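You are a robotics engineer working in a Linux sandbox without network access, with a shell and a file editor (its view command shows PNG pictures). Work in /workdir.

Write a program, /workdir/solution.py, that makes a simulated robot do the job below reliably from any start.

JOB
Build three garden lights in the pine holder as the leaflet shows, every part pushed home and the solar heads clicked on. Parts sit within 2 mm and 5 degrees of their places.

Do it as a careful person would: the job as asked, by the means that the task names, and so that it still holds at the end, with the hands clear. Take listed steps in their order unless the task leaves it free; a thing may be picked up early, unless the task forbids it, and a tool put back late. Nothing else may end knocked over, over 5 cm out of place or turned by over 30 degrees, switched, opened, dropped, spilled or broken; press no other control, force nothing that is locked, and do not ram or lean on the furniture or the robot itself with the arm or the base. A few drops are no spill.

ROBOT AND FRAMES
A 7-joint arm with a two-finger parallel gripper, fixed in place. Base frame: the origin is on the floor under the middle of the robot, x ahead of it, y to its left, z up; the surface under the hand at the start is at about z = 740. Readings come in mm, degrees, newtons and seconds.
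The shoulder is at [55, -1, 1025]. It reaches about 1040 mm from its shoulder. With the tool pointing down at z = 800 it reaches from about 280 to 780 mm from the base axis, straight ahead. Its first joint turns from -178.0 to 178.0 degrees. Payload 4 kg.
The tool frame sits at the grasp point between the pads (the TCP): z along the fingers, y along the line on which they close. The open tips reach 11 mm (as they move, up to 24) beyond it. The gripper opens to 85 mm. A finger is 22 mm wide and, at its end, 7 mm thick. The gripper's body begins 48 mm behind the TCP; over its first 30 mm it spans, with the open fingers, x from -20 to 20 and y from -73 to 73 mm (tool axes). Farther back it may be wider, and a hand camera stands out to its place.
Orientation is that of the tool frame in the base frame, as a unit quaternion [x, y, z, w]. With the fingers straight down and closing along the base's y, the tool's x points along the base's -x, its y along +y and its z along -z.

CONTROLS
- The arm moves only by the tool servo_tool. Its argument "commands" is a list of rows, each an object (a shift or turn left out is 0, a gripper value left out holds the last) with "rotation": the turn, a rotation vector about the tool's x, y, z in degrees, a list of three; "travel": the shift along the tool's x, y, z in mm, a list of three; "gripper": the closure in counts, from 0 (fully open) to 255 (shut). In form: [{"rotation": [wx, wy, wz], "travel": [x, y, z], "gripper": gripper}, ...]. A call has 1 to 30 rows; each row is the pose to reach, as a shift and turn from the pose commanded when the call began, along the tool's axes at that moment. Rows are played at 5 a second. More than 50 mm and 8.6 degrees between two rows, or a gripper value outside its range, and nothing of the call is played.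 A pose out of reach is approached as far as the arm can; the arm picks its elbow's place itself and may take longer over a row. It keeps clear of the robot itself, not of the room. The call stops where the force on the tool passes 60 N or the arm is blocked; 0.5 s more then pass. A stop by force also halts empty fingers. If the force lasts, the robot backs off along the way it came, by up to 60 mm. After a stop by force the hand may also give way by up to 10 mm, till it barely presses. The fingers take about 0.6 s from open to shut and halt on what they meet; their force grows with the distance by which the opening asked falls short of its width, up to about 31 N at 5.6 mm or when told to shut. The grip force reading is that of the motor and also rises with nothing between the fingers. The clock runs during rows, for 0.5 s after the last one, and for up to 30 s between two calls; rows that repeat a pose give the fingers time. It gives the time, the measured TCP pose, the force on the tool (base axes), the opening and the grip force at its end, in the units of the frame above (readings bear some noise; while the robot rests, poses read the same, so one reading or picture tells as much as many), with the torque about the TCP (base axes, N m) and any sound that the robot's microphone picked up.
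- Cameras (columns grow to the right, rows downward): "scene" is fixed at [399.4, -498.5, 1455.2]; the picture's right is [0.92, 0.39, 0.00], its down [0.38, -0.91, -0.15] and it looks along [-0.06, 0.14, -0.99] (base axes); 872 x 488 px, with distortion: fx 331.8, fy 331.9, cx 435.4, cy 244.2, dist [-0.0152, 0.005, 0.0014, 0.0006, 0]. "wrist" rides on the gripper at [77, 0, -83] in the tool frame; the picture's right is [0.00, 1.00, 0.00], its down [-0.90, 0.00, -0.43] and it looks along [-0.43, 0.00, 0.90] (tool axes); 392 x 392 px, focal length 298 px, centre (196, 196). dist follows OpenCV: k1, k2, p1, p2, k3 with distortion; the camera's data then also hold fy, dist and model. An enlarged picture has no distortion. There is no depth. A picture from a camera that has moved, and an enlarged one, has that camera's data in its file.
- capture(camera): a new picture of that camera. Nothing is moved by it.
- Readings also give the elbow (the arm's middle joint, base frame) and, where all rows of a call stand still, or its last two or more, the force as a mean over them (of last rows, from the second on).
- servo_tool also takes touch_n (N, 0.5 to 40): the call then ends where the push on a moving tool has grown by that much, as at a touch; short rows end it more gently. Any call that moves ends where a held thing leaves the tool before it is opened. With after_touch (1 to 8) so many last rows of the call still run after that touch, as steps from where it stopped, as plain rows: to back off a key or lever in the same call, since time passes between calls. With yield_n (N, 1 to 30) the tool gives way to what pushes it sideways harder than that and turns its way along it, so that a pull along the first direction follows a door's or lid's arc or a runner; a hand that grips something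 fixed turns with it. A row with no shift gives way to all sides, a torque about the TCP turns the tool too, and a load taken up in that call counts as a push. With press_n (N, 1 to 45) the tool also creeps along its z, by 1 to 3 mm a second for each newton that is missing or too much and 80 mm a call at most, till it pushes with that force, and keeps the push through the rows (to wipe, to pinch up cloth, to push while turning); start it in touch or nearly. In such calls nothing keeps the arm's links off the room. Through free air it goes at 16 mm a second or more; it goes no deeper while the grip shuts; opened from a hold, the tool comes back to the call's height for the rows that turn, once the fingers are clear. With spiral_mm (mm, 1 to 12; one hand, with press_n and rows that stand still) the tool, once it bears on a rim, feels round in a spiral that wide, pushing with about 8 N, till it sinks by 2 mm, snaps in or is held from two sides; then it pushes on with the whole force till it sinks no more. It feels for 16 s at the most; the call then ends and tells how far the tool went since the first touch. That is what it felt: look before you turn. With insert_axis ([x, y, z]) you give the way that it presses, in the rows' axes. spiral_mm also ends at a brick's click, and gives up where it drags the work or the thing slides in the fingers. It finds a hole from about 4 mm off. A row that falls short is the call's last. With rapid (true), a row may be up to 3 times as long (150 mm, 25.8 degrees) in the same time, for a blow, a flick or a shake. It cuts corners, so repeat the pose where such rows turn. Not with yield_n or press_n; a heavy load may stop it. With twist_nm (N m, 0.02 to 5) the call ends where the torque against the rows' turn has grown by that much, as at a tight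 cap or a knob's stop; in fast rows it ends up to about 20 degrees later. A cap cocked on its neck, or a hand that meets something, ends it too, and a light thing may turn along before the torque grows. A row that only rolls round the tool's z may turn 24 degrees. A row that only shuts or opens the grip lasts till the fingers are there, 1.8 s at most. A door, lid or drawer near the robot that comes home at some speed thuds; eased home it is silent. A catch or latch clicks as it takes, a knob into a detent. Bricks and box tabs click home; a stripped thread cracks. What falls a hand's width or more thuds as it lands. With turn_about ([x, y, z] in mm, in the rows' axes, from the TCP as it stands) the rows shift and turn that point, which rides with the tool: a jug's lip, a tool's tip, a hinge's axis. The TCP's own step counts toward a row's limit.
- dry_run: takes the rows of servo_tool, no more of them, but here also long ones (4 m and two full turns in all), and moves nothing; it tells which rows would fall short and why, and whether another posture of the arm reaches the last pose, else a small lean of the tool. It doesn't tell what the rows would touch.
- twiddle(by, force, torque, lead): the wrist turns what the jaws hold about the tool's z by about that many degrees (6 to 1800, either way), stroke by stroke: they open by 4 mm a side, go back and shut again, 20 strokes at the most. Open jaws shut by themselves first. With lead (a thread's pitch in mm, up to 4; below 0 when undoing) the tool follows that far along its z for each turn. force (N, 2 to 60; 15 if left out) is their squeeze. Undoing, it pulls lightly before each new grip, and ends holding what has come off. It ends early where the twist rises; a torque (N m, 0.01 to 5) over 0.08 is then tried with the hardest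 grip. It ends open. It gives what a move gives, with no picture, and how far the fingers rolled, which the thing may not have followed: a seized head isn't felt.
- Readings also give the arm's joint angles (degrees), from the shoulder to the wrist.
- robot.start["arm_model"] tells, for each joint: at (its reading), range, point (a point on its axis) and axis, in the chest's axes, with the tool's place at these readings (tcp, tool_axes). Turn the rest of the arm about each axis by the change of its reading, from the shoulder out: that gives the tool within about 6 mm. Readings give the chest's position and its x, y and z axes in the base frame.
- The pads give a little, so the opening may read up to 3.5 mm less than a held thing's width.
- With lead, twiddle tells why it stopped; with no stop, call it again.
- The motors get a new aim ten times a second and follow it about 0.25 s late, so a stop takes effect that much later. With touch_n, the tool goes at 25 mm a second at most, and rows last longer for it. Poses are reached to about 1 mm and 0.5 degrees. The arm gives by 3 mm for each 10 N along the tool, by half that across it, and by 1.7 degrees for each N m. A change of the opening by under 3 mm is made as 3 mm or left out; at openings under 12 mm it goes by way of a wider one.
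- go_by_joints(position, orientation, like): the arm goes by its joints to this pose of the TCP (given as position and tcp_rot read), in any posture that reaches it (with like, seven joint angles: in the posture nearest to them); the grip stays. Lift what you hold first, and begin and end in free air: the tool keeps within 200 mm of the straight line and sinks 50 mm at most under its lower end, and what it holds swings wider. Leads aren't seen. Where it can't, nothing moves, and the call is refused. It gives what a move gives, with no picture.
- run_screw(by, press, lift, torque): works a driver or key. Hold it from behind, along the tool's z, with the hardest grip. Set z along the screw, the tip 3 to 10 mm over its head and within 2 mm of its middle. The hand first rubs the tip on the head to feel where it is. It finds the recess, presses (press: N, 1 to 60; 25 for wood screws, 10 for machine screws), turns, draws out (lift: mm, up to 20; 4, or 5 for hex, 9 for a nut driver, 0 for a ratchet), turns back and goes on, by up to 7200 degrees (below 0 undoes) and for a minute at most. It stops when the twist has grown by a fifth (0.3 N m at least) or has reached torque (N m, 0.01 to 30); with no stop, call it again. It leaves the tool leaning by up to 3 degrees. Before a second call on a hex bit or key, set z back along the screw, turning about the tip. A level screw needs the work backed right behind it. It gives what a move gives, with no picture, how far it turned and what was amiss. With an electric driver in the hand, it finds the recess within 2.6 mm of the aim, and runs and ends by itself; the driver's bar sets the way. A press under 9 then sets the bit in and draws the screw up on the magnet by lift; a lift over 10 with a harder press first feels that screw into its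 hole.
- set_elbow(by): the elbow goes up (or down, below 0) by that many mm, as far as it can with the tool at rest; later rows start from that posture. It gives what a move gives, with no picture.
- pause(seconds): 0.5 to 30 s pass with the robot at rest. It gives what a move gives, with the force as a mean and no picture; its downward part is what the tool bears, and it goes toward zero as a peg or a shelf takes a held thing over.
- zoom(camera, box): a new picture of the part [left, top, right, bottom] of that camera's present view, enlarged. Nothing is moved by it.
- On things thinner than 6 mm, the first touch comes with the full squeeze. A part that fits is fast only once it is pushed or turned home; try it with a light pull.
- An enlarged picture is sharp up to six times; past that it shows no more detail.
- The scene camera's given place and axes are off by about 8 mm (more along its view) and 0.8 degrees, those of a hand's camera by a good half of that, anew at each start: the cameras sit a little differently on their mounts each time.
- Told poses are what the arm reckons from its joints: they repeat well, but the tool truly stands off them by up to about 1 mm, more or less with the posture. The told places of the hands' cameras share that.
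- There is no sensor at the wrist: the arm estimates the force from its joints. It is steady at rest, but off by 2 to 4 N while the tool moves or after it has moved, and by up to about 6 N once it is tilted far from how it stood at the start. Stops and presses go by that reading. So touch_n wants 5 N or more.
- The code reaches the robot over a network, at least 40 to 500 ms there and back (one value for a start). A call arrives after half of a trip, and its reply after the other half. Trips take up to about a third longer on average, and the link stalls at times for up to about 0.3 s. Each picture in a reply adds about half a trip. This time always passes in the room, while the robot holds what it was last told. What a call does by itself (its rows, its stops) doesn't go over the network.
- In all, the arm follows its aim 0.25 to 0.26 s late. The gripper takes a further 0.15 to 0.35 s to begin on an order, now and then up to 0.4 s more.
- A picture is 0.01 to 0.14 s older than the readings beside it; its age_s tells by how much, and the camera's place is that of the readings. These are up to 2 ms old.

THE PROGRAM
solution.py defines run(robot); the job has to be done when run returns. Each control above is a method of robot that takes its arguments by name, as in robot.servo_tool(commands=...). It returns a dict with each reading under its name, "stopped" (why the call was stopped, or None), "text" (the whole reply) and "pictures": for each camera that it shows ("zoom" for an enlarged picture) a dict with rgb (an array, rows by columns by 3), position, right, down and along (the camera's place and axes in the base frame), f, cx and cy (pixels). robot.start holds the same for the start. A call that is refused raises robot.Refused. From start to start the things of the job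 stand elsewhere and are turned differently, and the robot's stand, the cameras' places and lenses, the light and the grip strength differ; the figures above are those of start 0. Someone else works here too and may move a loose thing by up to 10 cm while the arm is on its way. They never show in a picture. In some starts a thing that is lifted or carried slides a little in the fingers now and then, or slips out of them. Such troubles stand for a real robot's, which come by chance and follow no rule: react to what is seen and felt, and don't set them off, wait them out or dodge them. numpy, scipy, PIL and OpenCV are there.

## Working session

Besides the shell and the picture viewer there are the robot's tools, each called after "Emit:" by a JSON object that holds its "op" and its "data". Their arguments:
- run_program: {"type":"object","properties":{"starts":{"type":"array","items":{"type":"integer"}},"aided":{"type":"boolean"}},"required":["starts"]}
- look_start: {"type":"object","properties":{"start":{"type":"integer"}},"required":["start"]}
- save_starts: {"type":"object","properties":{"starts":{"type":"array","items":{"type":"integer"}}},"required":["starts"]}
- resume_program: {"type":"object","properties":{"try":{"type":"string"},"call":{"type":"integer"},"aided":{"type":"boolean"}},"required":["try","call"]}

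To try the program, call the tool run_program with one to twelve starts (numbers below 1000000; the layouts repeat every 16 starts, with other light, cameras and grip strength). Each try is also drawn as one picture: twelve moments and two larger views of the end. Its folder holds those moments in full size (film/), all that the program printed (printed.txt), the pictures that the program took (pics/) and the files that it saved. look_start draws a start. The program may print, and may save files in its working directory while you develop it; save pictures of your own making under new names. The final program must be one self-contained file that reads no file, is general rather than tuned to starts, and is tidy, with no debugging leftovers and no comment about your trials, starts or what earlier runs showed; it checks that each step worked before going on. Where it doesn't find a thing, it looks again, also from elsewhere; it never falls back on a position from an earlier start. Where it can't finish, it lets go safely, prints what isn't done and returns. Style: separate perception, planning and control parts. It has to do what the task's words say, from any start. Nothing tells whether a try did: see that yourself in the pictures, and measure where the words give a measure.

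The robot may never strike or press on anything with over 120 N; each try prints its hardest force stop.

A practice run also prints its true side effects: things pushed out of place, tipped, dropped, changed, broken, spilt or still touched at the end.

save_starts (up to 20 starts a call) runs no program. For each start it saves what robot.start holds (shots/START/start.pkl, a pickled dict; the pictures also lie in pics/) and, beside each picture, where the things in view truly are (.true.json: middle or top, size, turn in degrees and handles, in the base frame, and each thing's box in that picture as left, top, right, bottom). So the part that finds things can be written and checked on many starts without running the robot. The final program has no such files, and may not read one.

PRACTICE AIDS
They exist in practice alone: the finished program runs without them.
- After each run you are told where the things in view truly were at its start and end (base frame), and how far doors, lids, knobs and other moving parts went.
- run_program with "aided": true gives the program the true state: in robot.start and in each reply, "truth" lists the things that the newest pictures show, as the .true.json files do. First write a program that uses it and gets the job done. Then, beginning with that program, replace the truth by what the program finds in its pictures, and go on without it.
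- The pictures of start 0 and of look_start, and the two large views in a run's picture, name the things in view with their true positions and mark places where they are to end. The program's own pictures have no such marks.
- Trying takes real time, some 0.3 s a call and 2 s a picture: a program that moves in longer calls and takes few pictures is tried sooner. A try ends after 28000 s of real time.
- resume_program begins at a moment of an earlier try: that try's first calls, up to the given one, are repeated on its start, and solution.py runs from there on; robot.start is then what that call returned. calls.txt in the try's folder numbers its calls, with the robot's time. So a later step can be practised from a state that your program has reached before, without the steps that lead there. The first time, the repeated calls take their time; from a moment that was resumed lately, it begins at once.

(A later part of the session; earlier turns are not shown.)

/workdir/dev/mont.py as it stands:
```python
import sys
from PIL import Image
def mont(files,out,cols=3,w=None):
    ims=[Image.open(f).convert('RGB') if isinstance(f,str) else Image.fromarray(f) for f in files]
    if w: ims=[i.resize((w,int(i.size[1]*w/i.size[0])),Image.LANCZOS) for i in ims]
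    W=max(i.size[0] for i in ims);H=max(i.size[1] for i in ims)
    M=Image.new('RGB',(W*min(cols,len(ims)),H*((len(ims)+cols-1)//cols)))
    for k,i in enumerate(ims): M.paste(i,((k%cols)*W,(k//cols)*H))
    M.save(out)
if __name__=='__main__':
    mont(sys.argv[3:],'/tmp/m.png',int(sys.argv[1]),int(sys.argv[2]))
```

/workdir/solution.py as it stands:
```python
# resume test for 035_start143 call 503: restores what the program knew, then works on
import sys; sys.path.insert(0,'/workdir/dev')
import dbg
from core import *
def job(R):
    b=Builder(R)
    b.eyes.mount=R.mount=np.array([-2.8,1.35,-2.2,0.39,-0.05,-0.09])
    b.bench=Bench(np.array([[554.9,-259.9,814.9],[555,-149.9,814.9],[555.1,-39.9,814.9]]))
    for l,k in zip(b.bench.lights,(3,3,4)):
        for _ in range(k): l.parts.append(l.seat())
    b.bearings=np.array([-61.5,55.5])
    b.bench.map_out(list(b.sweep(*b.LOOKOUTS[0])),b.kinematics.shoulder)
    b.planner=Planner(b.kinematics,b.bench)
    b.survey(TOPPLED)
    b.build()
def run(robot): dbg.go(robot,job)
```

```bash
cd /workdir/dev; cp core.py ../solution.py; cat src/a_geometry.py
```

```text
"""Build three solar garden lights in the pine holder, step by step as the leaflet shows.

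Lengths are in mm, angles in degrees and forces in newtons. Places are in the base frame
unless a name or a docstring says otherwise.
"""
from collections import Counter
from copy import copy
from dataclasses import dataclass, replace
from functools import lru_cache
from itertools import combinations, product
from math import acos, atan2, cos, degrees, hypot, radians, sin, sqrt

import cv2
import numpy as np
from numpy.linalg import norm
from scipy import ndimage
from scipy.optimize import least_squares
from scipy.spatial.transform import Rotation

# ======================================================================================
# Geometry: frames, the parts and the hand
# ======================================================================================

X, Y, UP = np.eye(3)
LEVEL = X + Y
TABLE_Z = 740.0
HOLDER_SIZE = (290.0, 60.0, 75.0)
BRACKETS_SIZE = (340.0, 30.0, 25.0)
HOLDER_TOP = TABLE_Z + HOLDER_SIZE[2]
HOLE_PITCH = 110.0
BOARD_HEIGHT = 12.0
DISH_BLOCK_HEIGHT = 22.0
CRADLE_HEIGHT = 33.0
LEAFLET_WIDTH, LEAFLET_HEIGHT, LEAFLET_LEAN = 420.0, 297.0, 27.0
FULL_OPENING = 85.3
PAD_HALF_WIDTH = 11.0


def unit(vector):
    return vector / np.maximum(norm(vector, axis=-1, keepdims=True), 1e-12)


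def wrap(angle, period=360.0):
    return (angle + period / 2) % period - period / 2


def heading(angle):
    return np.array([cos(radians(angle)), sin(radians(angle)), 0.0])


def bearing(vector):
    return degrees(atan2(vector[1], vector[0]))


def angle_between(a, b):
    return degrees(atan2(norm(np.cross(a, b)), a @ b))


def rot_z(angle):
    c, s = cos(radians(angle)), sin(radians(angle))
    return np.array([[c, -s, 0.0], [s, c, 0.0], [0.0, 0.0, 1.0]])


def rot_y(angle):
    c, s = cos(radians(angle)), sin(radians(angle))
    return np.array([[c, 0.0, s], [0.0, 1.0, 0.0], [-s, 0.0, c]])


def rotation(vector):
    return cv2.Rodrigues(np.radians(np.asarray(vector, float)))[0]


def rotation_vector(matrix):
    return Rotation.from_matrix(matrix).as_rotvec(degrees=True)


def frame_along(axis):
    """An orthonormal frame whose z is the axis and whose y is level."""
    y = np.cross(UP, axis)
    y = unit(y) if norm(y) > 1e-6 else Y
    return np.column_stack([np.cross(y, axis), y, axis])


def tool_axes(yaw, lean=0.0):
    """Fingers down with the camera's side towards yaw, then leant that way by lean."""
    return rot_z(yaw) @ np.diag([1.0, -1.0, -1.0]) @ rot_y(lean)


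@dataclass(frozen=True, eq=False)
class Pose:
    p: np.ndarray
    R: np.ndarray

    def moved(self, shift):
        return Pose(self.p + shift, self.R)

    def apply(self, points):
        return points @ self.R.T + self.p

    def inverse(self):
        return Pose(-self.p @ self.R, self.R.T)

    def step_to(self, other):
        """The shift and the turn to another pose, along this pose's axes."""
        return (other.p - self.p) @ self.R, rotation_vector(self.R.T @ other.R)

    def towards(self, other, share):
        shift, turn = self.step_to(other)
        return Pose(self.apply(share * shift), self.R @ rotation(share * turn))


ORIGIN = Pose(np.zeros(3), np.eye(3))


def subdivide(poses, distance, angle):
    """The path through the poses in steps no longer than given, without its first pose."""
    path = []
    for a, b in zip(poses, poses[1:]):
        shift, turn = a.step_to(b)
        count = int(max(norm(shift) / distance, norm(turn) / angle)) + 1
        path += [a.towards(b, (i + 1) / count) for i in range(count)]
    return path


@dataclass(frozen=True, eq=False)
class Shape:
    """A round part. Heights run up from its foot as it stands in the finished light.

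    An edge's contrast is 1 if it is brighter outside, -1 if inside and 0 if either may be.
    """
    name: str
    profile: tuple          # (radius, height, contrast or None for an edge too faint to use)
    rims: tuple = ()        # (radius, height, contrast) of circles on the end faces
    clear: bool = False
    lifted: bool = False    # in the air, a clear part also shows the rims of its far end
    finned: float = -np.inf     # up to this height it is a cross of flat fins
    slack: float = 0.4      # how far its true outline may lie off that of the profile
    dark: tuple = (0, 1)    # the least and the most of it that looks dark
    rests: tuple = ()       # the tilts at which it rests on a level surface
    reversible: bool = False
    grips: tuple = (0,)     # heights at which it can be gripped; it is fitted by the first
    shoulder: tuple = ()    # (opening, height) at which the fingertips can push it down
    seat: float = 0.0       # height of the foot over the holder's top, when home
    buried: float = 0.0     # the height up to which it cannot be made out, when home
    play: float = 2.7       # how far off its line it still finds its way in
    overlap: float = 0.0    # travel from meeting the part beneath to home
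    caught: float = 0.0     # the stretch of that travel in which it can no longer miss
    tight: float = 0.0      # the last stretch, which needs a push

    @property
    def length(self):
        return self.profile[-1][1]

    @property
    def radius(self):
        return max(point[0] for point in self.profile)

    @property
    def width(self):
        return 2 * self.radius

    @property
    def free_opening(self):
        """The opening at which the fingers pass the part."""
        return self.width + 17


def dome(radius, height, sign):
    """The profile of a dark half ball, upwards; it bulges up if sign is 1, down if -1."""
    angles = sorted(sign * radians(angle) for angle in (0, 20, 40, 60, 80, 89))
    return tuple((radius * cos(a), height + radius * sin(a), 1) for a in angles)


HOLE = Shape("hole", ((8.3, -1, None), (8.3, 0, None)), rims=((8.3, 0, 1),), slack=0.8)
SPIKE = Shape(
    "ground spike",
    ((0.8, 0, 1), (8, 32, 0), (8, 68, 0), (11.4, 68, 0), (11.4, 73, 0), (9, 73, 0))
    + dome(9, 86, 1),
    finned=68, slack=0.8, dark=(0.5, 1), rests=(84.5, 101),
    grips=(70, 84), shoulder=(0, 95), seat=-68, buried=68, play=5, overlap=68, caught=12)
STEM = Shape(
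    "steel stem", ((10, 0, None), (10.4, 0.4, 0), (10.4, 99.4, 0), (10, 100, None)),
    rims=((9.45, 0, 1), (9.45, 100, 1)), rests=(0, 90), reversible=True,
    grips=(84, 50, 95), shoulder=(14, 100), seat=5, overlap=22, caught=17, tight=10)
REFLECTOR = Shape(
    "reflector base",
    dome(9, 9, -1) + ((9, 22, 1), (11, 22, 1), (23.9, 31.8, 1), (23.9, 43, 1), (19.6, 43, 1),
                      (19.6, 52.8, 1), (15, 52.8, 0), (1.2, 74, 0)),
    rims=((15, 52.8, 0),), dark=(0.2, 1), rests=(0, 59.5, 90, 114, 131), grips=(37.5, 9),
    shoulder=(41, 43), seat=83, buried=22, overlap=22, caught=17, tight=10)
LENS = Shape(
    "ribbed lens", ((22.8, 0, 0), (22.8, 10, 0), (26, 38, 0), (26, 43.7, 0), (25, 45, None)),
    rims=((23.15, 45, 0), (26, 43.7, 0), (19.95, 0, 0), (22.85, 0, 0)),
    clear=True, dark=(0, 0.2), rests=(0, 84.5, 180), grips=(39, 6), shoulder=(42, 45), seat=126,
    play=1.35, overlap=31, caught=7.5, tight=5)
HEAD = Shape(
    "solar head", ((29.1, 0, 0), (29.15, 17.3, 0), (27.6, 20, 0)),
    rims=((24.6, 20, 1), (26.6, 0, 0)), rests=(0, 90, 180), grips=(11,),
    shoulder=(20, 20), seat=165, play=1.35, overlap=6, caught=3.2, tight=1.2)
STEPS = (SPIKE, STEM, REFLECTOR, LENS, HEAD)


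@dataclass(frozen=True, eq=False)
class Part:
    shape: Shape
    foot: np.ndarray
    axis: np.ndarray
    grip: int = 0           # which of the shape's grips is meant

    def at(self, height):
        return self.foot + height * self.axis

    @property
    def middle(self):
        return self.at(self.shape.length / 2)

    @property
    def top(self):
        return self.at(self.shape.length)

    @property
    def waist(self):
        """The point of the axis at which it is gripped."""
        return self.at(self.shape.grips[self.grip])

    @property
    def width(self):
        """Its diameter at the waist."""
        radii, heights, _ = zip(*self.shape.profile)
        return 2 * np.interp(self.shape.grips[self.grip], heights, radii)

    @property
    def tilt(self):
        return angle_between(self.axis, UP)

    @property
    def is_lying(self):
        return 45 < self.tilt < 135

    @property
    def is_propped(self):
        """Whether it can only keep its tilt by leaning on something."""
        return all(abs(self.tilt - tilt) > 3 for tilt in self.shape.rests + (90,))

    @property
    def lowest(self):
        return min(self.at(h)[2] - r * hypot(*self.axis[:2]) for r, h, _ in self.shape.profile)

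    def is_at(self, other):
        return norm(self.middle - other.middle) < 20

    def by_each_grip(self):
        """The part as it stands or, if it has toppled, once for each place to grip it at."""
        if self.tilt < 4:
            return [replace(self, grip=0)]
        ends = [self] + [Part(self.shape, self.top, -self.axis)] * self.shape.reversible
        return [replace(end, grip=grip) for end in ends for grip in range(len(self.shape.grips))]

    def moved(self, shift):
        return replace(self, foot=self.foot + shift)

    def turned(self, vector):
        """The part after a turn about its waist."""
        return self.moved(-self.waist).carried_by(Pose(self.waist, rotation(vector)))

    def carried_by(self, pose):
        return replace(self, foot=pose.apply(self.foot), axis=pose.R @ self.axis)

    def rings(self, count):
        """Points round each circle of the profile, as an array [circle, point, xyz]."""
        spokes = np.array([heading(360 * i / count) for i in range(count)])
        spokes = spokes @ frame_along(self.axis).T
        return np.array([self.at(h) + r * spokes for r, h, _ in self.shape.profile])

    def skin(self, count):
        """Points on those circles and halfway between them."""
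        rings = self.rings(count)
        return np.concatenate([rings, (rings[1:] + rings[:-1]) / 2]).reshape(-1, 3)


def resting(shape, tilt, yaw, level):
    """A part at rest on a level, with its middle over the origin."""
    axis = rot_z(yaw) @ rot_y(tilt) @ UP
    part = Part(shape, -axis * shape.length / 2, axis)
    return part.moved((level - part.lowest) * UP)


@dataclass(frozen=True, eq=False)
class Box:
    pose: Pose
    half: np.ndarray

    def corners(self):
        return self.pose.apply(np.array(list(product((-1, 1), repeat=3))) * self.half)

    @property
    def top(self):
        return self.pose.p[2] + self.half[2]

    def margin(self, point):
        """How far inside the sides of a standing box a point lies."""
        return (self.half - np.abs((point - self.pose.p) @ self.pose.R))[:2].min()


MAST_BEARING = 100.0        # turned further than this, the upper arm nears the robot's own mast
MAST_HEAD = Box(Pose(np.array([14.0, 180.0, 1537.0]), rot_y(-35)), np.array([52.0, 88.0, 64.0]))
CAMERA = Pose(np.array([76.9, 0.0, -83.0]), rot_y(-25.48) @ rot_z(90))     # in the tool frame


def tip_reach(opening):
    """How far the fingertips stand beyond the TCP at an opening."""
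    return min(24.0, sqrt(57.15 ** 2 - (opening / 2 - 5) ** 2) - 32.3)


@lru_cache(maxsize=None)
def hand_spheres(opening):
    """Rows of x, y, z, radius in the tool frame that cover the hand up to the wrist."""
    gap, tip = opening / 2, tip_reach(opening)
    side = [(x, gap + share * thickness, tip - back, 0)
            for back, thickness in ((0, 7), (13, 9), (26, 12), (38, 15))
            for x in (-PAD_HALF_WIDTH, 0, PAD_HALF_WIDTH) for share in (0, 1)]
    for x in (-7, 7):
        side += [(x, gap + 17, tip - 50, 13), (x, gap / 2 + 38, tip / 2 - 52, 13),
                 (x, 54 + gap / 7, -62, 14), (x, 28, -60, 14)]
    side += [(0, 22, -88, 30), (52, 6, -108, 14), (70, 10, -98, 16), (86, 10, -90, 16),
             (-44, 8, -90, 15), (-44, 8, -108, 15), (54, 12, -160, 20), (54, 32, -160, 20)]
    middle = [(0, 0, -72, 24)] + [(0, 0, -z, 40) for z in range(100, 200, 25)]
    middle += [(0, 0, -z, 48) for z in range(205, 320, 35)]
    return np.array(side + [(x, -y, z, r) for x, y, z, r in side] + middle, float)
```

```bash
cd /workdir/dev; cat src/d_control.py
```

```text
# ======================================================================================
# Control: the arm and the gripper
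# ======================================================================================

class Setback(Exception):
    """A step did not work out. It may be tried again after a new look."""


class Arm:
    """Plays poses as servo rows and keeps track of the pose that was last commanded."""
    MOST_ROWS = 30
    TOUCH = 7.0
    GIVE = 0.3              # mm for each newton
    SWIVEL = np.array([0.8, 0, 1, 0, 0, 0, 0])      # moves the elbow aside, but hardly the hand

    def __init__(self, robot, kinematics):
        self.robot, self.kinematics = robot, kinematics
        self.reading = robot.start
        self.commanded = self.pose
        self.snapped = False
        self.still = True

    @property
    def pose(self):
        return Pose(np.array(self.reading["position"], float),
                    Rotation.from_quat(self.reading["tcp_rot"]).as_matrix())

    @property
    def joints(self):
        return np.array(self.reading["joint angles"], float)

    @property
    def opening(self):
        return self.reading["opening"]

    @property
    def force(self):
        return np.array(self.reading.get("mean force", self.reading["ft_force"]), float)

    def _note(self, reading, aim):
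        """Take in a reply. Tells whether the call ran to its end."""
        self.reading, self.still = reading, False
        self.snapped |= "snap" in str(reading.get("heard"))
        whole = not reading["stopped"] and "out of reach" not in reading["text"]
        self.commanded = aim if whole else self.pose
        return whole

    def play(self, poses, opening=None, **options):
        """One servo call with a row for each pose. Tells whether it ran to its end."""
        rows = []
        for pose in poses:
            shift, turn = self.commanded.step_to(pose)
            rows.append({"travel": shift.tolist(), "rotation": turn.tolist()})
            if opening is not None:
                rows[-1]["gripper"] = round(255 * (1 - min(opening / FULL_OPENING, 1.0)))
        try:
            return self._note(self.robot.servo_tool(commands=rows, **options), poses[-1])
        except self.robot.Refused as refusal:
            raise Setback("a move was refused") from refusal

    def follow(self, route, step=35.0, **options):
        """Go along a route through free air, easing in and out."""
        route = [self.commanded] + list(route)
        lengths = [max(norm(shift) / step, norm(turn) / 7.0, 1e-6)
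                   for shift, turn in (a.step_to(b) for a, b in zip(route, route[1:]))]
        marks = np.concatenate([[0.0], np.cumsum(lengths)])
        count = int(marks[-1]) + 3
        pace = np.minimum(np.minimum(np.arange(count), np.arange(count)[::-1]) + 1, 3)
        places = np.interp(np.cumsum(pace) / pace.sum() * marks[-1], marks, range(len(route)))
        poses = [route[int(at)].towards(route[int(at) + 1], at % 1) for at in places[:-1]]
        poses += [route[-1]] * 2
        for first in range(0, len(poses), self.MOST_ROWS):
            if not self.play(poses[first:first + self.MOST_ROWS], **options):
                return False
        self.commanded = self.commanded.towards(self.pose, 0.5)
        return True

    def feel_along(self, route):
        """Go slowly along a route until something is touched. Tells whether the way was free."""
        return self.follow(route, step=4, touch_n=self.TOUCH)

    def swing(self, joints):
        """Go to a posture by the joints. If that is refused, try with the elbow a little aside
        of it, and lastly go the same way by rows."""
        way = [self.kinematics.forward(stop) for stop in np.linspace(self.joints, joints, 12)[1:]]
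        pose = way[-1]
        for aside in (0, -12, -24):
            try:
                reading = self.robot.go_by_joints(
                    position=pose.p.tolist(), like=(joints + aside * self.SWIVEL).tolist(),
                    orientation=Rotation.from_matrix(pose.R).as_quat().tolist())
            except self.robot.Refused:
                continue
            return self._note(reading, pose)
        return self.follow(way)

    def take(self, route):
        """Swing through some postures. Gives up, and tells so, where the wrist goes astray."""
        for joints in route:
            before = self.joints
            if not self.swing(joints):
                if "blocked" in str(self.reading["stopped"]):
                    self.swing(before)
                raise Setback("the arm was stopped on its way")
            if joints is not route[-1] and abs(self.joints[4] - joints[4]) > 35:
                return False
        return True

    def settle(self):
        """Let the arm come to rest, so that its reading holds for the next pictures."""
        if not self.still:
            self._note(self.robot.pause(seconds=0.5), self.commanded)
            self.still = True

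    def align(self, pose, within):
        """Creep down onto a pose that is close by, taking out the sideways error on the way."""
        for share in (0.45, 0.55, 1, 1, 1, 1):
            self.settle()
            stage = pose.moved((1 - share) * (self.pose.p[2] - pose.p[2]) * UP)
            shift, turn = self.pose.step_to(stage)
            miss = pose.p - self.pose.p
            if norm(miss[:2]) < within and abs(miss[2]) < 1.2 and norm(turn) < 0.6:
                break
            aim = Pose(self.commanded.apply(shift), self.commanded.R @ rotation(turn))
            self.play(subdivide([self.commanded, aim], 4, 3) + [aim])

    def lower(self, depth, step):
        """Go straight down until something is touched. Tells whether the way was free."""
        step = max(step, depth / (self.MOST_ROWS - 2))
        poses = subdivide([self.commanded, self.commanded.moved(-depth * UP)], step, 5)
        return self.play(poses + poses[-1:], touch_n=self.TOUCH)

    def press(self, line, floor, force, rest):
        """Push down a plumb line until it snaps, the force is up by so much or at the floor."""
        snapped = self.snapped
        for _ in range(14):
            missing = force - (self.force[2] - rest)
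            if missing < 1 or self.pose.p[2] < floor or self.snapped != snapped:
                break
            shift = 0.8 * (line - self.pose.p) * LEVEL - min(0.5 + self.GIVE * missing, 3.5) * UP
            aim = self.commanded.moved(shift)
            if not self.play([self.commanded.towards(aim, 0.5), aim, aim]):
                break
        self.play([Pose(self.pose.p, self.commanded.R)] * 2)

    def set_opening(self, opening):
        self.play([self.commanded] * 3, opening=opening)
```

Emit:
{"op": "run_program", "data": {"starts": [149,150,151,152,153,154,155,156,157,158,159,160], "aided": false}}

```text
start 149: the program ran to its end; ended at 1051 s after 723 calls; force stops 0; side effects: none; picture: runs/037_start149/film.png
truly, at the start (base frame, mm): ground spike middle [504.0, 363.0, 773.0], turned -91.0 degrees; steel stem middle [644.0, 360.0, 802.0], turned -91.0 degrees; reflector base middle [824.0, -370.0, 777.0], turned 107.0 degrees; ribbed lens middle [424.0, -227.0, 762.0], turned -75.0 degrees; ground spike middle [502.0, 293.0, 773.0], turned -91.0 degrees; steel stem middle [642.0, 290.0, 802.0], turned -91.0 degrees; reflector base middle [663.0, -121.0, 777.0], turned 126.0 degrees; ribbed lens middle [549.0, -91.0, 762.0], turned 11.0 degrees; ground spike middle [500.0, 223.0, 773.0], turned -91.0 degrees; steel stem middle [641.0, 220.0, 802.0], turned -91.0 degrees; reflector base middle [564.0, -322.0, 777.0], turned 12.0 degrees; ribbed lens middle [543.0, -205.0, 762.0], turned -166.0 degrees; solar head middle [423.0, -426.0, 750.0], turned -134.0 degrees; solar head middle [543.0, -527.0, 750.0], turned 91.0 degrees; solar head middle [447.0, -107.0, 750.0], turned 64.0 degrees; dish block middle [650.0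, -370.0, 751.0], turned -90.0 degrees
truly, at the end (base frame, mm): ground spike middle [605.0, -159.0, 794.0], turned 56.0 degrees; steel stem middle [605.0, 60.0, 870.0], turned -121.0 degrees; reflector base middle [605.0, -160.0, 935.0], turned 136.0 degrees; ribbed lens middle [605.0, -160.0, 964.0], turned -59.0 degrees; ground spike middle [605.0, -49.0, 794.0], turned 58.0 degrees; steel stem middle [605.0, -159.0, 870.0], turned -137.0 degrees; reflector base middle [605.0, 60.0, 935.0], turned 157.0 degrees; ribbed lens middle [605.0, 60.0, 963.0], turned 12.0 degrees; ground spike middle [605.0, 60.0, 794.0], turned 120.0 degrees; steel stem middle [605.0, -49.0, 870.0], turned -106.0 degrees; reflector base middle [605.0, -49.0, 935.0], turned 45.0 degrees; ribbed lens middle [605.0, -49.0, 963.0], turned -75.0 degrees; solar head middle [605.0, -49.0, 990.0], turned -90.0 degrees; solar head middle [605.0, -160.0, 990.0], turned 90.0 degrees; solar head middle [605.0, 60.0, 990.0], turned 90.0 degrees
The lights are built.

start 150: the program ran to its end; ended at 1346 s after 713 calls; force stops 0; side effects: pl dish on the floor; picture: runs/037_start150/film.png
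truly, at the start (base frame, mm): ground spike middle [66.0, 584.0, 773.0], turned -16.0 degrees; steel stem middle [104.0, 720.0, 802.0], turned -16.0 degrees; reflector base middle [558.0, 102.0, 777.0], turned -132.0 degrees; ribbed lens middle [517.0, 217.0, 762.0], turned 145.0 degrees; ground spike middle [134.0, 565.0, 773.0], turned -16.0 degrees; steel stem middle [172.0, 701.0, 802.0], turned -16.0 degrees; reflector base middle [436.0, 336.0, 777.0], turned 37.0 degrees; ribbed lens middle [506.0, 50.0, 762.0], turned -35.0 degrees; ground spike middle [201.0, 547.0, 773.0], turned -16.0 degrees; steel stem middle [239.0, 682.0, 802.0], turned -16.0 degrees; reflector base middle [579.0, 11.0, 777.0], turned -144.0 degrees; ribbed lens middle [881.0, 190.0, 762.0], turned 139.0 degrees; solar head middle [655.0, 482.0, 750.0], turned 141.0 degrees; solar head middle [311.0, 326.0, 750.0], turned 175.0 degrees; solar head middle [702.0, -82.0, 750.0], turned 116.0 degrees; dish block middle [686.0, 233.0, 751.0], turned -45.0 degrees
truly, at the end (base frame, mm): ground spike middle [350.0, 505.0, 794.0], turned 56.0 degrees; steel stem middle [428.0, 427.0, 870.0], turned -62.0 degrees; reflector base middle [506.0, 351.0, 935.0], turned -103.0 degrees; ribbed lens middle [428.0, 427.0, 963.0], turned 157.0 degrees; ground spike middle [428.0, 427.0, 794.0], turned 34.0 degrees; steel stem middle [506.0, 351.0, 870.0], turned -60.0 degrees; reflector base middle [1258.0, -2540.0, 24.0], turned 148.0 degrees; ribbed lens middle [506.0, 351.0, 963.0], turned 10.0 degrees; ground spike middle [506.0, 351.0, 794.0], turned -146.0 degrees; steel stem middle [670.0, 624.0, 751.0], turned 43.0 degrees; reflector base middle [428.0, 427.0, 935.0], turned -71.0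 degrees; ribbed lens middle [881.0, 190.0, 762.0], turned 139.0 degrees; solar head middle [655.0, 482.0, 750.0], turned 141.0 degrees; solar head middle [428.0, 427.0, 990.0], turned 135.0 degrees; solar head middle [506.0, 351.0, 990.0], turned 135.0 degrees
Setback: the arm was stopped on its way.
Setback: no steel stem could be gripped.
Setback: no steel stem could be gripped.
Setback: no steel stem could be gripped.
Setback: no steel stem could be gripped.
Setback: no steel stem could be gripped.
Setback: no steel stem could be gripped.
Setback: no steel stem could be gripped.
Setback: no steel stem could be gripped.
Setback: no steel stem could be gripped.
Setback: no steel stem could be gripped.
Setback: the arm was stopped on its way.
Not done: the steel stem of light 3, the reflector base of light 3, the ribbed lens of light 3, the solar head of light 3.

start 151: the program ran to its end; ended at 1261 s after 803 calls; force stops 0; side effects: none; picture: runs/037_start151/film.png
truly, at the start (base frame, mm): ground spike middle [552.0, -194.0, 773.0], turned -124.0 degrees; steel stem middle [669.0, -271.0, 802.0], turned -124.0 degrees; reflector base middle [33.0, -841.0, 777.0], turned -105.0 degrees; ribbed lens middle [275.0, -410.0, 762.0], turned 161.0 degrees; ground spike middle [513.0, -252.0, 773.0], turned -124.0 degrees; steel stem middle [631.0, -330.0, 802.0], turned -124.0 degrees; reflector base middle [338.0, -672.0, 777.0], turned 21.0 degrees; ribbed lens middle [171.0, -625.0, 762.0], turned -165.0 degrees; ground spike middle [475.0, -310.0, 773.0], turned -124.0 degrees; steel stem middle [592.0, -388.0, 802.0], turned -124.0 degrees; reflector base middle [376.0, -863.0, 777.0], turned -92.0 degrees; ribbed lens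 middle [188.0, -449.0, 762.0], turned 114.0 degrees; solar head middle [68.0, -648.0, 750.0], turned 38.0 degrees; solar head middle [131.0, -705.0, 750.0], turned 134.0 degrees; solar head middle [-45.0, -733.0, 750.0], turned 179.0 degrees
truly, at the end (base frame, mm): ground spike middle [393.0, -534.0, 794.0], turned -60.0 degrees; steel stem middle [393.0, -534.0, 870.0], turned 176.0 degrees; reflector base middle [471.0, -457.0, 935.0], turned -58.0 degrees; ribbed lens middle [471.0, -457.0, 963.0], turned 179.0 degrees; ground spike middle [315.0, -612.0, 794.0], turned 105.0 degrees; steel stem middle [471.0, -456.0, 870.0], turned -139.0 degrees; reflector base middle [315.0, -612.0, 935.0], turned 41.0 degrees; ribbed lens middle [393.0, -534.0, 963.0], turned -150.0 degrees; ground spike middle [471.0, -456.0, 794.0], turned 125.0 degrees; steel stem middle [315.0, -612.0, 870.0], turned -166.0 degrees; reflector base middle [393.0, -534.0, 935.0], turned -62.0 degrees; solar head middle [471.0, -457.0, 990.0], turned 46.0 degrees; solar head middle [393.0, -534.0, 990.0], turned -135.0 degrees; solar head middle [315.0, -612.0, 990.0], turned -135.0 degrees
Setback: the ribbed lens is not between the fingers.
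The lights are built.

start 152: the program ran to its end; ended at 2752 s after 1235 calls; force stops 0; side effects: none; picture: runs/037_start152/film.png
truly, at the start (base frame, mm): ground spike middle [546.0, -98.0, 773.0], turned -119.0 degrees; steel stem middle [668.0, -167.0, 802.0], turned -119.0 degrees; reflector base middle [351.0, -289.0, 777.0], turned 68.0 degrees; ribbed lens middle [494.0, -534.0, 762.0], turned -141.0 degrees; ground spike middle [511.0, -159.0, 773.0], turned -119.0 degrees; steel stem middle [634.0, -228.0, 802.0], turned -119.0 degrees; reflector base middle [97.0, -838.0, 777.0], turned 38.0 degrees; ribbed lens middle [236.0, -328.0, 762.0], turned -70.0 degrees; ground spike middle [477.0, -220.0, 773.0], turned -119.0 degrees; steel stem middle [600.0, -289.0, 802.0], turned -119.0 degrees; reflector base middle [213.0, -777.0, 764.0], turned 118.0 degrees; ribbed lens middle [492.0, -743.0, 762.0], turned 154.0 degrees; solar head middle [257.0, -439.0, 750.0], turned 37.0 degrees; solar head middle [76.0, -620.0, 750.0], turned -119.0 degrees; solar head middle [-33.0, -747.0, 750.0], turned -61.0 degrees; parts board middle [560.0, -186.0, 756.0], turned -119.0 degrees
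truly, at the end (base frame, mm): ground spike middle [428.0, -428.0, 794.0], turned -109.0 degrees; steel stem middle [350.0, -505.0, 870.0], turned -169.0 degrees; reflector base middle [350.0, -505.0, 935.0], turned -155.0 degrees; ribbed lens middle [350.0, -505.0, 963.0], turned -159.0 degrees; ground spike middle [323.0, -564.0, 750.0], turned -77.0 degrees; steel stem middle [428.0, -428.0, 870.0], turned -165.0 degrees; reflector base middle [428.0, -428.0, 935.0], turned 82.0 degrees; ribbed lens middle [428.0, -428.0, 963.0], turned -59.0 degrees; ground spike middle [350.0, -505.0, 794.0], turned -96.0 degrees; steel stem middle [600.0, -289.0, 802.0], turned -119.0 degrees; reflector base middle [213.0, -777.0, 764.0], turned 118.0 degrees; ribbed lens middle [492.0, -743.0, 762.0], turned 154.0 degrees; solar head middle [350.0, -505.0, 990.0], turned 46.0 degrees; solar head middle [427.0, -428.0, 990.0], turned -134.0 degrees; solar head middle [-33.0, -747.0, 750.0], turned -61.0 degrees
Setback: the ground spike is not on the light.
Setback: the ground spike is not on the light.
Setback: the ground spike is not on the light.
Setback: the ground spike is not on the light.
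Setback: the ground spike is not on the light.
Setback: the ground spike is not on the light.
Setback: the ground spike is not on the light.
Setback: the ground spike is not on the light.
Setback: the ground spike is not on the light.
Setback: the ground spike is not on the light.
Setback: the ground spike is not on the light.
Setback: no ground spike could be gripped.
Setback: the arm was stopped on its way.
Not done: the ground spike of light 1, the steel stem of light 1, the reflector base of light 1, the ribbed lens of light 1, the solar head of light 1.

start 153: the program ran to its end; ended at 1039 s after 729 calls; force stops 0; side effects: none; picture: runs/037_start153/film.png
truly, at the start (base frame, mm): ground spike middle [703.0, -22.0, 773.0], turned -132.0 degrees; steel stem middle [807.0, -117.0, 802.0], turned -132.0 degrees; reflector base middle [381.0, -693.0, 777.0], turned -74.0 degrees; ribbed lens middle [428.0, -554.0, 762.0], turned 45.0 degrees; ground spike middle [656.0, -74.0, 773.0], turned -132.0 degrees; steel stem middle [760.0, -168.0, 802.0], turned -132.0 degrees; reflector base middle [25.0, -676.0, 777.0], turned -122.0 degrees; ribbed lens middle [101.0, -482.0, 762.0], turned 17.0 degrees; ground spike middle [609.0, -126.0, 773.0], turned -132.0 degrees; steel stem middle [713.0, -220.0, 802.0], turned -132.0 degrees; reflector base middle [279.0, -438.0, 777.0], turned 2.0 degrees; ribbed lens middle [118.0, -729.0, 762.0], turned 133.0 degrees; solar head middle [359.0, -262.0, 750.0], turned 86.0 degrees; solar head middle [487.0, -471.0, 750.0], turned -8.0 degrees; solar head middle [207.0, -497.0, 750.0], turned -130.0 degrees; dish block middle [269.0, -650.0, 751.0], turned -135.0 degrees
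truly, at the end (base frame, mm): ground spike middle [386.0, -471.0, 794.0], turned 56.0 degrees; steel stem middle [541.0, -314.0, 870.0], turned -146.0 degrees; reflector base middle [386.0, -471.0, 935.0], turned -59.0 degrees; ribbed lens middle [541.0, -314.0, 963.0], turned 45.0 degrees; ground spike middle [464.0, -392.0, 794.0], turned 55.0 degrees; steel stem middle [464.0, -392.0, 870.0], turned -162.0 degrees; reflector base middle [541.0, -314.0, 935.0], turned -62.0 degrees; ribbed lens middle [464.0, -392.0, 964.0], turned 60.0 degrees; ground spike middle [541.0, -314.0, 794.0], turned 79.0 degrees; steel stem middle [386.0, -471.0, 870.0], turned -171.0 degrees; reflector base middle [464.0, -392.0, 935.0], turned 17.0 degrees; ribbed lens middle [386.0, -471.0, 963.0], turned 177.0 degrees; solar head middle [386.0, -471.0, 990.0], turned 45.0 degrees; solar head middle [541.0, -314.0, 990.0], turned -135.0 degrees; solar head middle [464.0, -392.0, 990.0], turned -135.0 degrees
Setback: the arm could not rise.
The lights are built.

start 154: the program ran to its end; ended at 1068 s after 738 calls; force stops 0; side effects: none; picture: runs/037_start154/film.png
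truly, at the start (base frame, mm): ground spike middle [519.0, 367.0, 773.0], turned -84.0 degrees; steel stem middle [659.0, 381.0, 802.0], turned -84.0 degrees; reflector base middle [425.0, -194.0, 777.0], turned 158.0 degrees; ribbed lens middle [727.0, -344.0, 762.0], turned 92.0 degrees; ground spike middle [526.0, 297.0, 773.0], turned -84.0 degrees; steel stem middle [666.0, 311.0, 802.0], turned -84.0 degrees; reflector base middle [444.0, -474.0, 777.0], turned -50.0 degrees; ribbed lens middle [503.0, 35.0, 762.0], turned -34.0 degrees; ground spike middle [533.0, 228.0, 773.0], turned -84.0 degrees; steel stem middle [673.0, 241.0, 802.0], turned -84.0 degrees; reflector base middle [560.0, -273.0, 777.0], turned 55.0 degrees; ribbed lens middle [490.0, -388.0, 762.0], turned -121.0 degrees; solar head middle [528.0, -61.0, 750.0], turned 38.0 degrees; solar head middle [508.0, -177.0, 750.0], turned -175.0 degrees; solar head middle [555.0, -516.0, 750.0], turned 113.0 degrees; parts board middle [581.0, 303.0, 756.0], turned -84.0 degrees
truly, at the end (base frame, mm): ground spike middle [604.0, 110.0, 794.0], turned 123.0 degrees; steel stem middle [604.0, 110.0, 870.0], turned -97.0 degrees; reflector base middle [605.0, 0.0, 935.0], turned -172.0 degrees; ribbed lens middle [605.0, -110.0, 963.0], turned 107.0 degrees; ground spike middle [605.0, 0.0, 794.0], turned -29.0 degrees; steel stem middle [605.0, 0.0, 870.0], turned -112.0 degrees; reflector base middle [605.0, -110.0, 935.0], turned -20.0 degrees; ribbed lens middle [605.0, 110.0, 963.0], turned -152.0 degrees; ground spike middle [605.0, -110.0, 794.0], turned -37.0 degrees; steel stem middle [605.0, -110.0, 870.0], turned -127.0 degrees; reflector base middle [604.0, 110.0, 935.0],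 turned 101.0 degrees; ribbed lens middle [605.0, 0.0, 963.0], turned -76.0 degrees; solar head middle [605.0, 110.0, 990.0], turned 90.0 degrees; solar head middle [605.0, 0.0, 990.0], turned -90.0 degrees; solar head middle [605.0, -110.0, 990.0], turned 90.0 degrees
The lights are built.

start 155: the program ran to its end; ended at 1918 s after 1000 calls; force stops 0; side effects: pl lens on the floor; picture: runs/037_start155/film.png
truly, at the start (base frame, mm): ground spike middle [462.0, 560.0, 773.0], turned -88.0 degrees; steel stem middle [602.0, 564.0, 802.0], turned -88.0 degrees; reflector base middle [616.0, 118.0, 777.0], turned 120.0 degrees; ribbed lens middle [383.0, -290.0, 762.0], turned 122.0 degrees; ground spike middle [464.0, 490.0, 773.0], turned -88.0 degrees; steel stem middle [604.0, 494.0, 802.0], turned -88.0 degrees; reflector base middle [761.0, -43.0, 777.0], turned 178.0 degrees; ribbed lens middle [500.0, -205.0, 762.0], turned 95.0 degrees; ground spike middle [466.0, 420.0, 773.0], turned -88.0 degrees; steel stem middle [607.0, 424.0, 802.0], turned -88.0 degrees; reflector base middle [688.0, -163.0, 777.0], turned 86.0 degrees; ribbed lens middle [482.0, -297.0, 762.0], turned 121.0 degrees; solar head middle [525.0, -91.0, 750.0], turned 97.0 degrees; solar head middle [459.0, 11.0, 750.0], turned 161.0 degrees; solar head middle [364.0, -157.0, 750.0], turned -108.0 degrees; dish block middle [600.0, -170.0, 751.0], turned -90.0 degrees
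truly, at the end (base frame, mm): ground spike middle [554.0, 39.0, 794.0], turned 123.0 degrees; steel stem middle [554.0, 259.0, 870.0], turned -104.0 degrees; reflector base middle [555.0, 260.0, 935.0], turned 120.0 degrees; ground spike middle [555.0, 149.0, 794.0], turned -147.0 degrees; steel stem middle [555.0, 149.0, 870.0], turned -119.0 degrees; reflector base middle [555.0, 39.0, 935.0], turned 178.0 degrees; ribbed lens middle [555.0, 260.0, 964.0], turned 156.0 degrees; ground spike middle [554.0, 259.0, 794.0], turned 100.0 degrees; steel stem middle [555.0, 39.0, 870.0], turned -134.0 degrees; reflector base middle [555.0, 149.0, 935.0], turned 117.0 degrees; ribbed lens middle [556.0, 149.0, 963.0], turned 166.0 degrees; solar head middle [525.0, -91.0, 750.0], turned 97.0 degrees; solar head middle [555.0, 261.0, 990.0], turned -89.0 degrees; solar head middle [556.0, 149.0, 990.0], turned -90.0 degrees
Setback: the arm was stopped on its way.
Setback: no ribbed lens could be gripped.
Setback: no ribbed lens could be gripped.
Setback: no ribbed lens could be gripped.
Not done: the ribbed lens of light 1, the solar head of light 1.

start 156: the program ran to its end; ended at 1038 s after 715 calls; force stops 0; side effects: none; picture: runs/037_start156/film.png
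truly, at the start (base frame, mm): ground spike middle [476.0, 398.0, 773.0], turned -86.0 degrees; steel stem middle [616.0, 409.0, 802.0], turned -86.0 degrees; reflector base middle [630.0, 31.0, 777.0], turned 164.0 degrees; ribbed lens middle [381.0, -276.0, 762.0], turned -162.0 degrees; ground spike middle [481.0, 328.0, 773.0], turned -86.0 degrees; steel stem middle [621.0, 339.0, 802.0], turned -86.0 degrees; reflector base middle [618.0, -119.0, 777.0], turned 36.0 degrees; ribbed lens middle [747.0, -233.0, 762.0], turned 132.0 degrees; ground spike middle [487.0, 258.0, 773.0], turned -86.0 degrees; steel stem middle [627.0, 269.0, 802.0], turned -86.0 degrees; reflector base middle [477.0, -300.0, 777.0], turned 9.0 degrees; ribbed lens middle [529.0, -434.0, 762.0], turned 82.0 degrees; solar head middle [361.0, -22.0, 750.0], turned -159.0 degrees; solar head middle [426.0, -526.0, 750.0], turned 40.0 degrees; solar head middle [420.0, -136.0, 750.0], turned 90.0 degrees; dish block middle [600.0, -320.0, 751.0], turned -90.0 degrees
truly, at the end (base frame, mm): ground spike middle [554.0, 0.0, 794.0], turned 60.0 degrees; steel stem middle [555.0, 109.0, 870.0], turned -98.0 degrees; reflector base middle [554.0, 0.0, 935.0], turned 166.0 degrees; ribbed lens middle [555.0, 109.0, 964.0], turned -101.0 degrees; steel stem middle [555.0, -111.0, 870.0], turned -127.0 degrees; reflector base middle [555.0, 109.0, 935.0], turned 52.0 degrees; ribbed lens middle [555.0, -111.0, 963.0], turned 131.0 degrees; ground spike middle [555.0, -111.0, 794.0], turned -144.0 degrees; steel stem middle [554.0, 0.0, 870.0], turned -110.0 degrees; reflector base middle [555.0, -111.0, 935.0], turned 24.0 degrees; ribbed lens middle [555.0, 0.0, 963.0], turned 100.0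 degrees; solar head middle [555.0, -111.0, 990.0], turned -90.0 degrees; solar head middle [555.0, 110.0, 990.0], turned 90.0 degrees; solar head middle [555.0, 0.0, 990.0], turned 89.0 degrees
The lights are built.

start 157: the program ran to its end; ended at 1099 s after 777 calls; force stops 0; side effects: none; picture: runs/037_start157/film.png
truly, at the start (base frame, mm): ground spike middle [529.0, -71.0, 773.0], turned -137.0 degrees; steel stem middle [624.0, -175.0, 802.0], turned -137.0 degrees; reflector base middle [226.0, -481.0, 777.0], turned 102.0 degrees; ribbed lens middle [-1.0, -727.0, 762.0], turned 107.0 degrees; ground spike middle [477.0, -119.0, 773.0], turned -137.0 degrees; steel stem middle [572.0, -222.0, 802.0], turned -137.0 degrees; reflector base middle [331.0, -734.0, 777.0], turned 46.0 degrees; ribbed lens middle [180.0, -391.0, 762.0], turned 143.0 degrees; ground spike middle [425.0, -166.0, 773.0], turned -137.0 degrees; steel stem middle [520.0, -270.0, 802.0], turned -137.0 degrees; reflector base middle [7.0, -592.0, 777.0], turned -155.0 degrees; ribbed lens middle [326.0, -618.0, 762.0], turned -45.0 degrees; solar head middle [408.0, -568.0, 750.0], turned 68.0 degrees; solar head middle [-126.0, -709.0, 750.0], turned 129.0 degrees; solar head middle [95.0, -453.0, 750.0], turned 108.0 degrees
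truly, at the end (base frame, mm): ground spike middle [245.0, -541.0, 794.0], turned 33.0 degrees; steel stem middle [245.0, -541.0, 870.0], turned 163.0 degrees; reflector base middle [400.0, -385.0, 935.0], turned -121.0 degrees; ribbed lens middle [245.0, -541.0, 963.0], turned 122.0 degrees; ground spike middle [322.0, -464.0, 794.0], turned 12.0 degrees; steel stem middle [322.0, -464.0, 870.0], turned 177.0 degrees; reflector base middle [245.0, -541.0, 935.0], turned 31.0 degrees; ribbed lens middle [400.0, -385.0, 963.0], turned 176.0 degrees; ground spike middle [400.0, -385.0, 794.0], turned 11.0 degrees; steel stem middle [400.0, -385.0, 870.0], turned -150.0 degrees; reflector base middle [322.0, -464.0, 935.0], turned -125.0 degrees; ribbed lens middle [322.0, -464.0, 963.0], turned -45.0 degrees; solar head middle [322.0, -464.0, 990.0], turned 44.0 degrees; solar head middle [245.0, -541.0, 990.0], turned -135.0 degrees; solar head middle [400.0, -385.0, 990.0], turned -135.0 degrees
Setback: the solar head is not between the fingers.
Setback: the arm was stopped on its way.
The lights are built.

start 158: the program ran to its end; ended at 1130 s after 748 calls; force stops 0; side effects: none; picture: runs/037_start158/film.png
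truly, at the start (base frame, mm): ground spike middle [701.0, 3.0, 773.0], turned -153.0 degrees; steel stem middle [766.0, -122.0, 802.0], turned -153.0 degrees; reflector base middle [481.0, -607.0, 777.0], turned -27.0 degrees; ribbed lens middle [100.0, -615.0, 762.0], turned -120.0 degrees; ground spike middle [639.0, -29.0, 773.0], turned -153.0 degrees; steel stem middle [704.0, -154.0, 802.0], turned -153.0 degrees; reflector base middle [383.0, -315.0, 777.0], turned -32.0 degrees; ribbed lens middle [294.0, -273.0, 762.0], turned 6.0 degrees; ground spike middle [577.0, -62.0, 773.0], turned -153.0 degrees; steel stem middle [641.0, -186.0, 802.0], turned -153.0 degrees; reflector base middle [168.0, -708.0, 777.0], turned -136.0 degrees; ribbed lens middle [224.0, -442.0, 762.0], turned -39.0 degrees; solar head middle [93.0, -442.0, 750.0], turned -28.0 degrees; solar head middle [64.0, -705.0, 750.0], turned 127.0 degrees; solar head middle [176.0, -329.0, 750.0], turned 163.0 degrees
truly, at the end (base frame, mm): ground spike middle [350.0, -435.0, 794.0], turned -24.0 degrees; steel stem middle [505.0, -280.0, 870.0], turned -167.0 degrees; reflector base middle [350.0, -435.0, 935.0], turned -13.0 degrees; ribbed lens middle [506.0, -280.0, 964.0], turned -60.0 degrees; ground spike middle [428.0, -357.0, 794.0], turned 77.0 degrees; steel stem middle [350.0, -435.0, 870.0], turned 162.0 degrees; reflector base middle [505.0, -280.0, 935.0], turned -36.0 degrees; ribbed lens middle [428.0, -357.0, 964.0], turned 2.0 degrees; steel stem middle [428.0, -357.0, 870.0], turned 176.0 degrees; reflector base middle [428.0, -357.0, 935.0], turned -109.0 degrees; ribbed lens middle [350.0, -435.0, 963.0], turned -41.0 degrees; solar head middle [428.0,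 -357.0, 990.0], turned 45.0 degrees; solar head middle [350.0, -435.0, 990.0], turned -135.0 degrees; solar head middle [506.0, -280.0, 990.0], turned -135.0 degrees
Setback: the arm was stopped on its way.
The lights are built.

start 159: the program ran to its end; ended at 967 s after 709 calls; force stops 0; side effects: none; picture: runs/037_start159/film.png
truly, at the start (base frame, mm): ground spike middle [400.0, 231.0, 773.0], turned -71.0 degrees; steel stem middle [532.0, 277.0, 802.0], turned -71.0 degrees; reflector base middle [450.0, -459.0, 777.0], turned -55.0 degrees; ribbed lens middle [373.0, -324.0, 762.0], turned -7.0 degrees; ground spike middle [423.0, 165.0, 773.0], turned -71.0 degrees; steel stem middle [556.0, 211.0, 802.0], turned -71.0 degrees; reflector base middle [474.0, -217.0, 777.0], turned 38.0 degrees; ribbed lens middle [377.0, -201.0, 762.0], turned 138.0 degrees; ground spike middle [447.0, 99.0, 773.0], turned -71.0 degrees; steel stem middle [579.0, 145.0, 802.0], turned -71.0 degrees; reflector base middle [729.0, -459.0, 777.0], turned -120.0 degrees; ribbed lens middle [493.0, -297.0, 762.0], turned 79.0 degrees; solar head middle [518.0, -613.0, 750.0], turned -68.0 degrees; solar head middle [648.0, -162.0, 750.0], turned -124.0 degrees; solar head middle [755.0, -346.0, 750.0], turned 47.0 degrees; parts board middle [476.0, 183.0, 756.0], turned -71.0 degrees
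truly, at the end (base frame, mm): ground spike middle [554.0, -259.0, 794.0], turned -30.0 degrees; steel stem middle [554.0, -259.0, 870.0], turned -145.0 degrees; reflector base middle [554.0, -150.0, 935.0], turned -24.0 degrees; ribbed lens middle [555.0, -150.0, 963.0], turned 24.0 degrees; ground spike middle [554.0, -150.0, 794.0], turned -33.0 degrees; steel stem middle [554.0, -40.0, 870.0], turned -101.0 degrees; reflector base middle [554.0, -40.0, 935.0], turned 23.0 degrees; ribbed lens middle [555.0, -260.0, 964.0], turned 137.0 degrees; ground spike middle [554.0, -40.0, 794.0], turned 12.0 degrees; steel stem middle [554.0, -150.0, 870.0], turned -68.0 degrees; reflector base middle [555.0, -260.0, 935.0], turned -137.0 degrees; ribbed lens middle [555.0, -40.0, 963.0], turned -175.0 degrees; solar head middle [555.0, -260.0, 990.0], turned -90.0 degrees; solar head middle [555.0, -40.0, 990.0], turned -90.0 degrees; solar head middle [555.0, -150.0, 990.0], turned 90.0 degrees
The lights are built.

start 160: the program ran to its end; ended at 1096 s after 753 calls; force stops 0; side effects: none; picture: runs/037_start160/film.png
truly, at the start (base frame, mm): ground spike middle [599.0, -77.0, 773.0], turned -121.0 degrees; steel stem middle [720.0, -149.0, 802.0], turned -121.0 degrees; reflector base middle [213.0, -381.0, 777.0], turned 116.0 degrees; ribbed lens middle [137.0, -705.0, 762.0], turned 10.0 degrees; ground spike middle [563.0, -137.0, 773.0], turned -121.0 degrees; steel stem middle [684.0, -209.0, 802.0], turned -121.0 degrees; reflector base middle [70.0, -815.0, 777.0], turned -115.0 degrees; ribbed lens middle [314.0, -446.0, 762.0], turned -133.0 degrees; ground spike middle [527.0, -197.0, 773.0], turned -121.0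 degrees; steel stem middle [648.0, -270.0, 802.0], turned -121.0 degrees; reflector base middle [425.0, -699.0, 777.0], turned 94.0 degrees; ribbed lens middle [139.0, -522.0, 762.0], turned 150.0 degrees; solar head middle [419.0, -289.0, 750.0], turned -151.0 degrees; solar head middle [-57.0, -720.0, 750.0], turned -79.0 degrees; solar head middle [65.0, -609.0, 750.0], turned 93.0 degrees
truly, at the end (base frame, mm): ground spike middle [470.0, -385.0, 794.0], turned 146.0 degrees; steel stem middle [314.0, -541.0, 870.0], turned -180.0 degrees; reflector base middle [470.0, -385.0, 935.0], turned 146.0 degrees; ribbed lens middle [314.0, -541.0, 963.0], turned 44.0 degrees; ground spike middle [392.0, -463.0, 794.0], turned -78.0 degrees; steel stem middle [392.0, -463.0, 870.0], turned 179.0 degrees; reflector base middle [392.0, -463.0, 935.0], turned -70.0 degrees; ribbed lens middle [470.0, -385.0, 963.0], turned 107.0 degrees; ground spike middle [314.0, -541.0, 794.0], turned 125.0 degrees; steel stem middle [470.0, -385.0, 870.0], turned -136.0 degrees; reflector base middle [314.0, -541.0, 935.0], turned 112.0 degrees; ribbed lens middle [392.0, -463.0, 963.0], turned 165.0 degrees; solar head middle [470.0, -385.0, 990.0], turned -135.0 degrees; solar head middle [314.0, -541.0, 990.0], turned 47.0 degrees; solar head middle [392.0, -463.0, 990.0], turned 45.0 degrees
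The lights are built.
```

```bash
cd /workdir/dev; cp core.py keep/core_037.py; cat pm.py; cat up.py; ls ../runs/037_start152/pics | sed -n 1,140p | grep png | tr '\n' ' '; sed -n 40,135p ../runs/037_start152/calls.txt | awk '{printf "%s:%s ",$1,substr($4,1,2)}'
```

```text
import sys,glob,cv2,numpy as np
from PIL import Image
from mont import mont
run=sys.argv[1];ims=[]
for n in sys.argv[3:]:
    f=glob.glob(f'/workdir/runs/{run}/pics/{int(n):03d}_*.png')[0]
    im=cv2.resize(np.array(Image.open(f).convert('RGB')),(392,392),interpolation=cv2.INTER_AREA);cv2.putText(im,n,(4,20),0,.7,(255,255,0),2);ims.append(im)
mont(ims,'/tmp/m.png',int(sys.argv[2]))
"""views of an unaided run"""
import json,glob,numpy as np
from PIL import Image
from core import *
def uview(run,n):
    f=glob.glob(f'/workdir/runs/{run}/pics/{int(n):03d}_*.png')[0]
    return View(dict(json.load(open(f[:-3]+'json')),rgb=np.array(Image.open(f).convert('RGB'))))
000_scene.png 000_wrist.png 001_scene.png 006_wrist.png 010_wrist.png 014_wrist.png 017_wrist.png 021_wrist.png 025_wrist.png 029_wrist.png 033_wrist.png 038_wrist.png 039_zoom.png 040_zoom.png 042_zoom.png 043_zoom.png 044_zoom.png 048_wrist.png 049_zoom.png 050_zoom.png 051_zoom.png 052_zoom.png 053_zoom.png 057_wrist.png 058_zoom.png 059_zoom.png 060_zoom.png 061_zoom.png 065_wrist.png 066_zoom.png 068_zoom.png 069_zoom.png 070_zoom.png 074_wrist.png 083_zoom.png 094_zoom.png 099_zoom.png 1000_zoom.png 1005_zoom.png 1017_zoom.png 1021_zoom.png 1029_wrist.png 1030_zoom.png 1031_zoom.png 1032_zoom.png 1037_zoom.png 1048_zoom.png 1052_zoom.png 1056_zoom.png 1081_zoom.png 1086_zoom.png 1097_zoom.png 1101_zoom.png 1106_zoom.png 1128_zoom.png 1133_zoom.png 113_zoom.png 1144_zoom.png 1148_zoom.png 1153_zoom.png 1174_zoom.png 1178_zoom.png 1189_zoom.png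 1193_zoom.png 1198_zoom.png 1217_zoom.png 1222_zoom.png 1234_zoom.png 1238_zoom.png 1243_zoom.png 40:zo 41:zo 42:zo 43:zo 44:go 45:pa 46:ca 47:zo 48:zo 49:zo 50:zo 51:go 52:pa 53:ca 54:zo 55:zo 56:zo 57:zo 58:go 59:pa 60:ca 61:se 62:go 63:go 64:go 65:go 66:pa 67:zo 68:se 69:pa 70:se 71:pa 72:se 73:pa 74:se 75:pa 76:zo 77:se 78:se 79:pa 80:zo 81:go 82:go 83:go 84:go 85:go 86:go 87:go 88:go 89:pa 90:zo 91:se 92:pa 93:se 94:pa 95:se 96:pa 97:se 98:pa 99:se 100:se 101:se 102:pa 103:zo 104:se 105:go 106:se 107:pa 108:zo 109:go 110:pa 111:ca 112:zo 113:go 114:go 115:pa 116:ca 117:zo 118:zo 119:zo 120:zo 121:zo 122:go 123:pa 124:ca 125:zo 126:zo 127:zo 128:zo 129:go 130:pa 131:ca 132:zo 133:zo 134:zo 135:zo 
```

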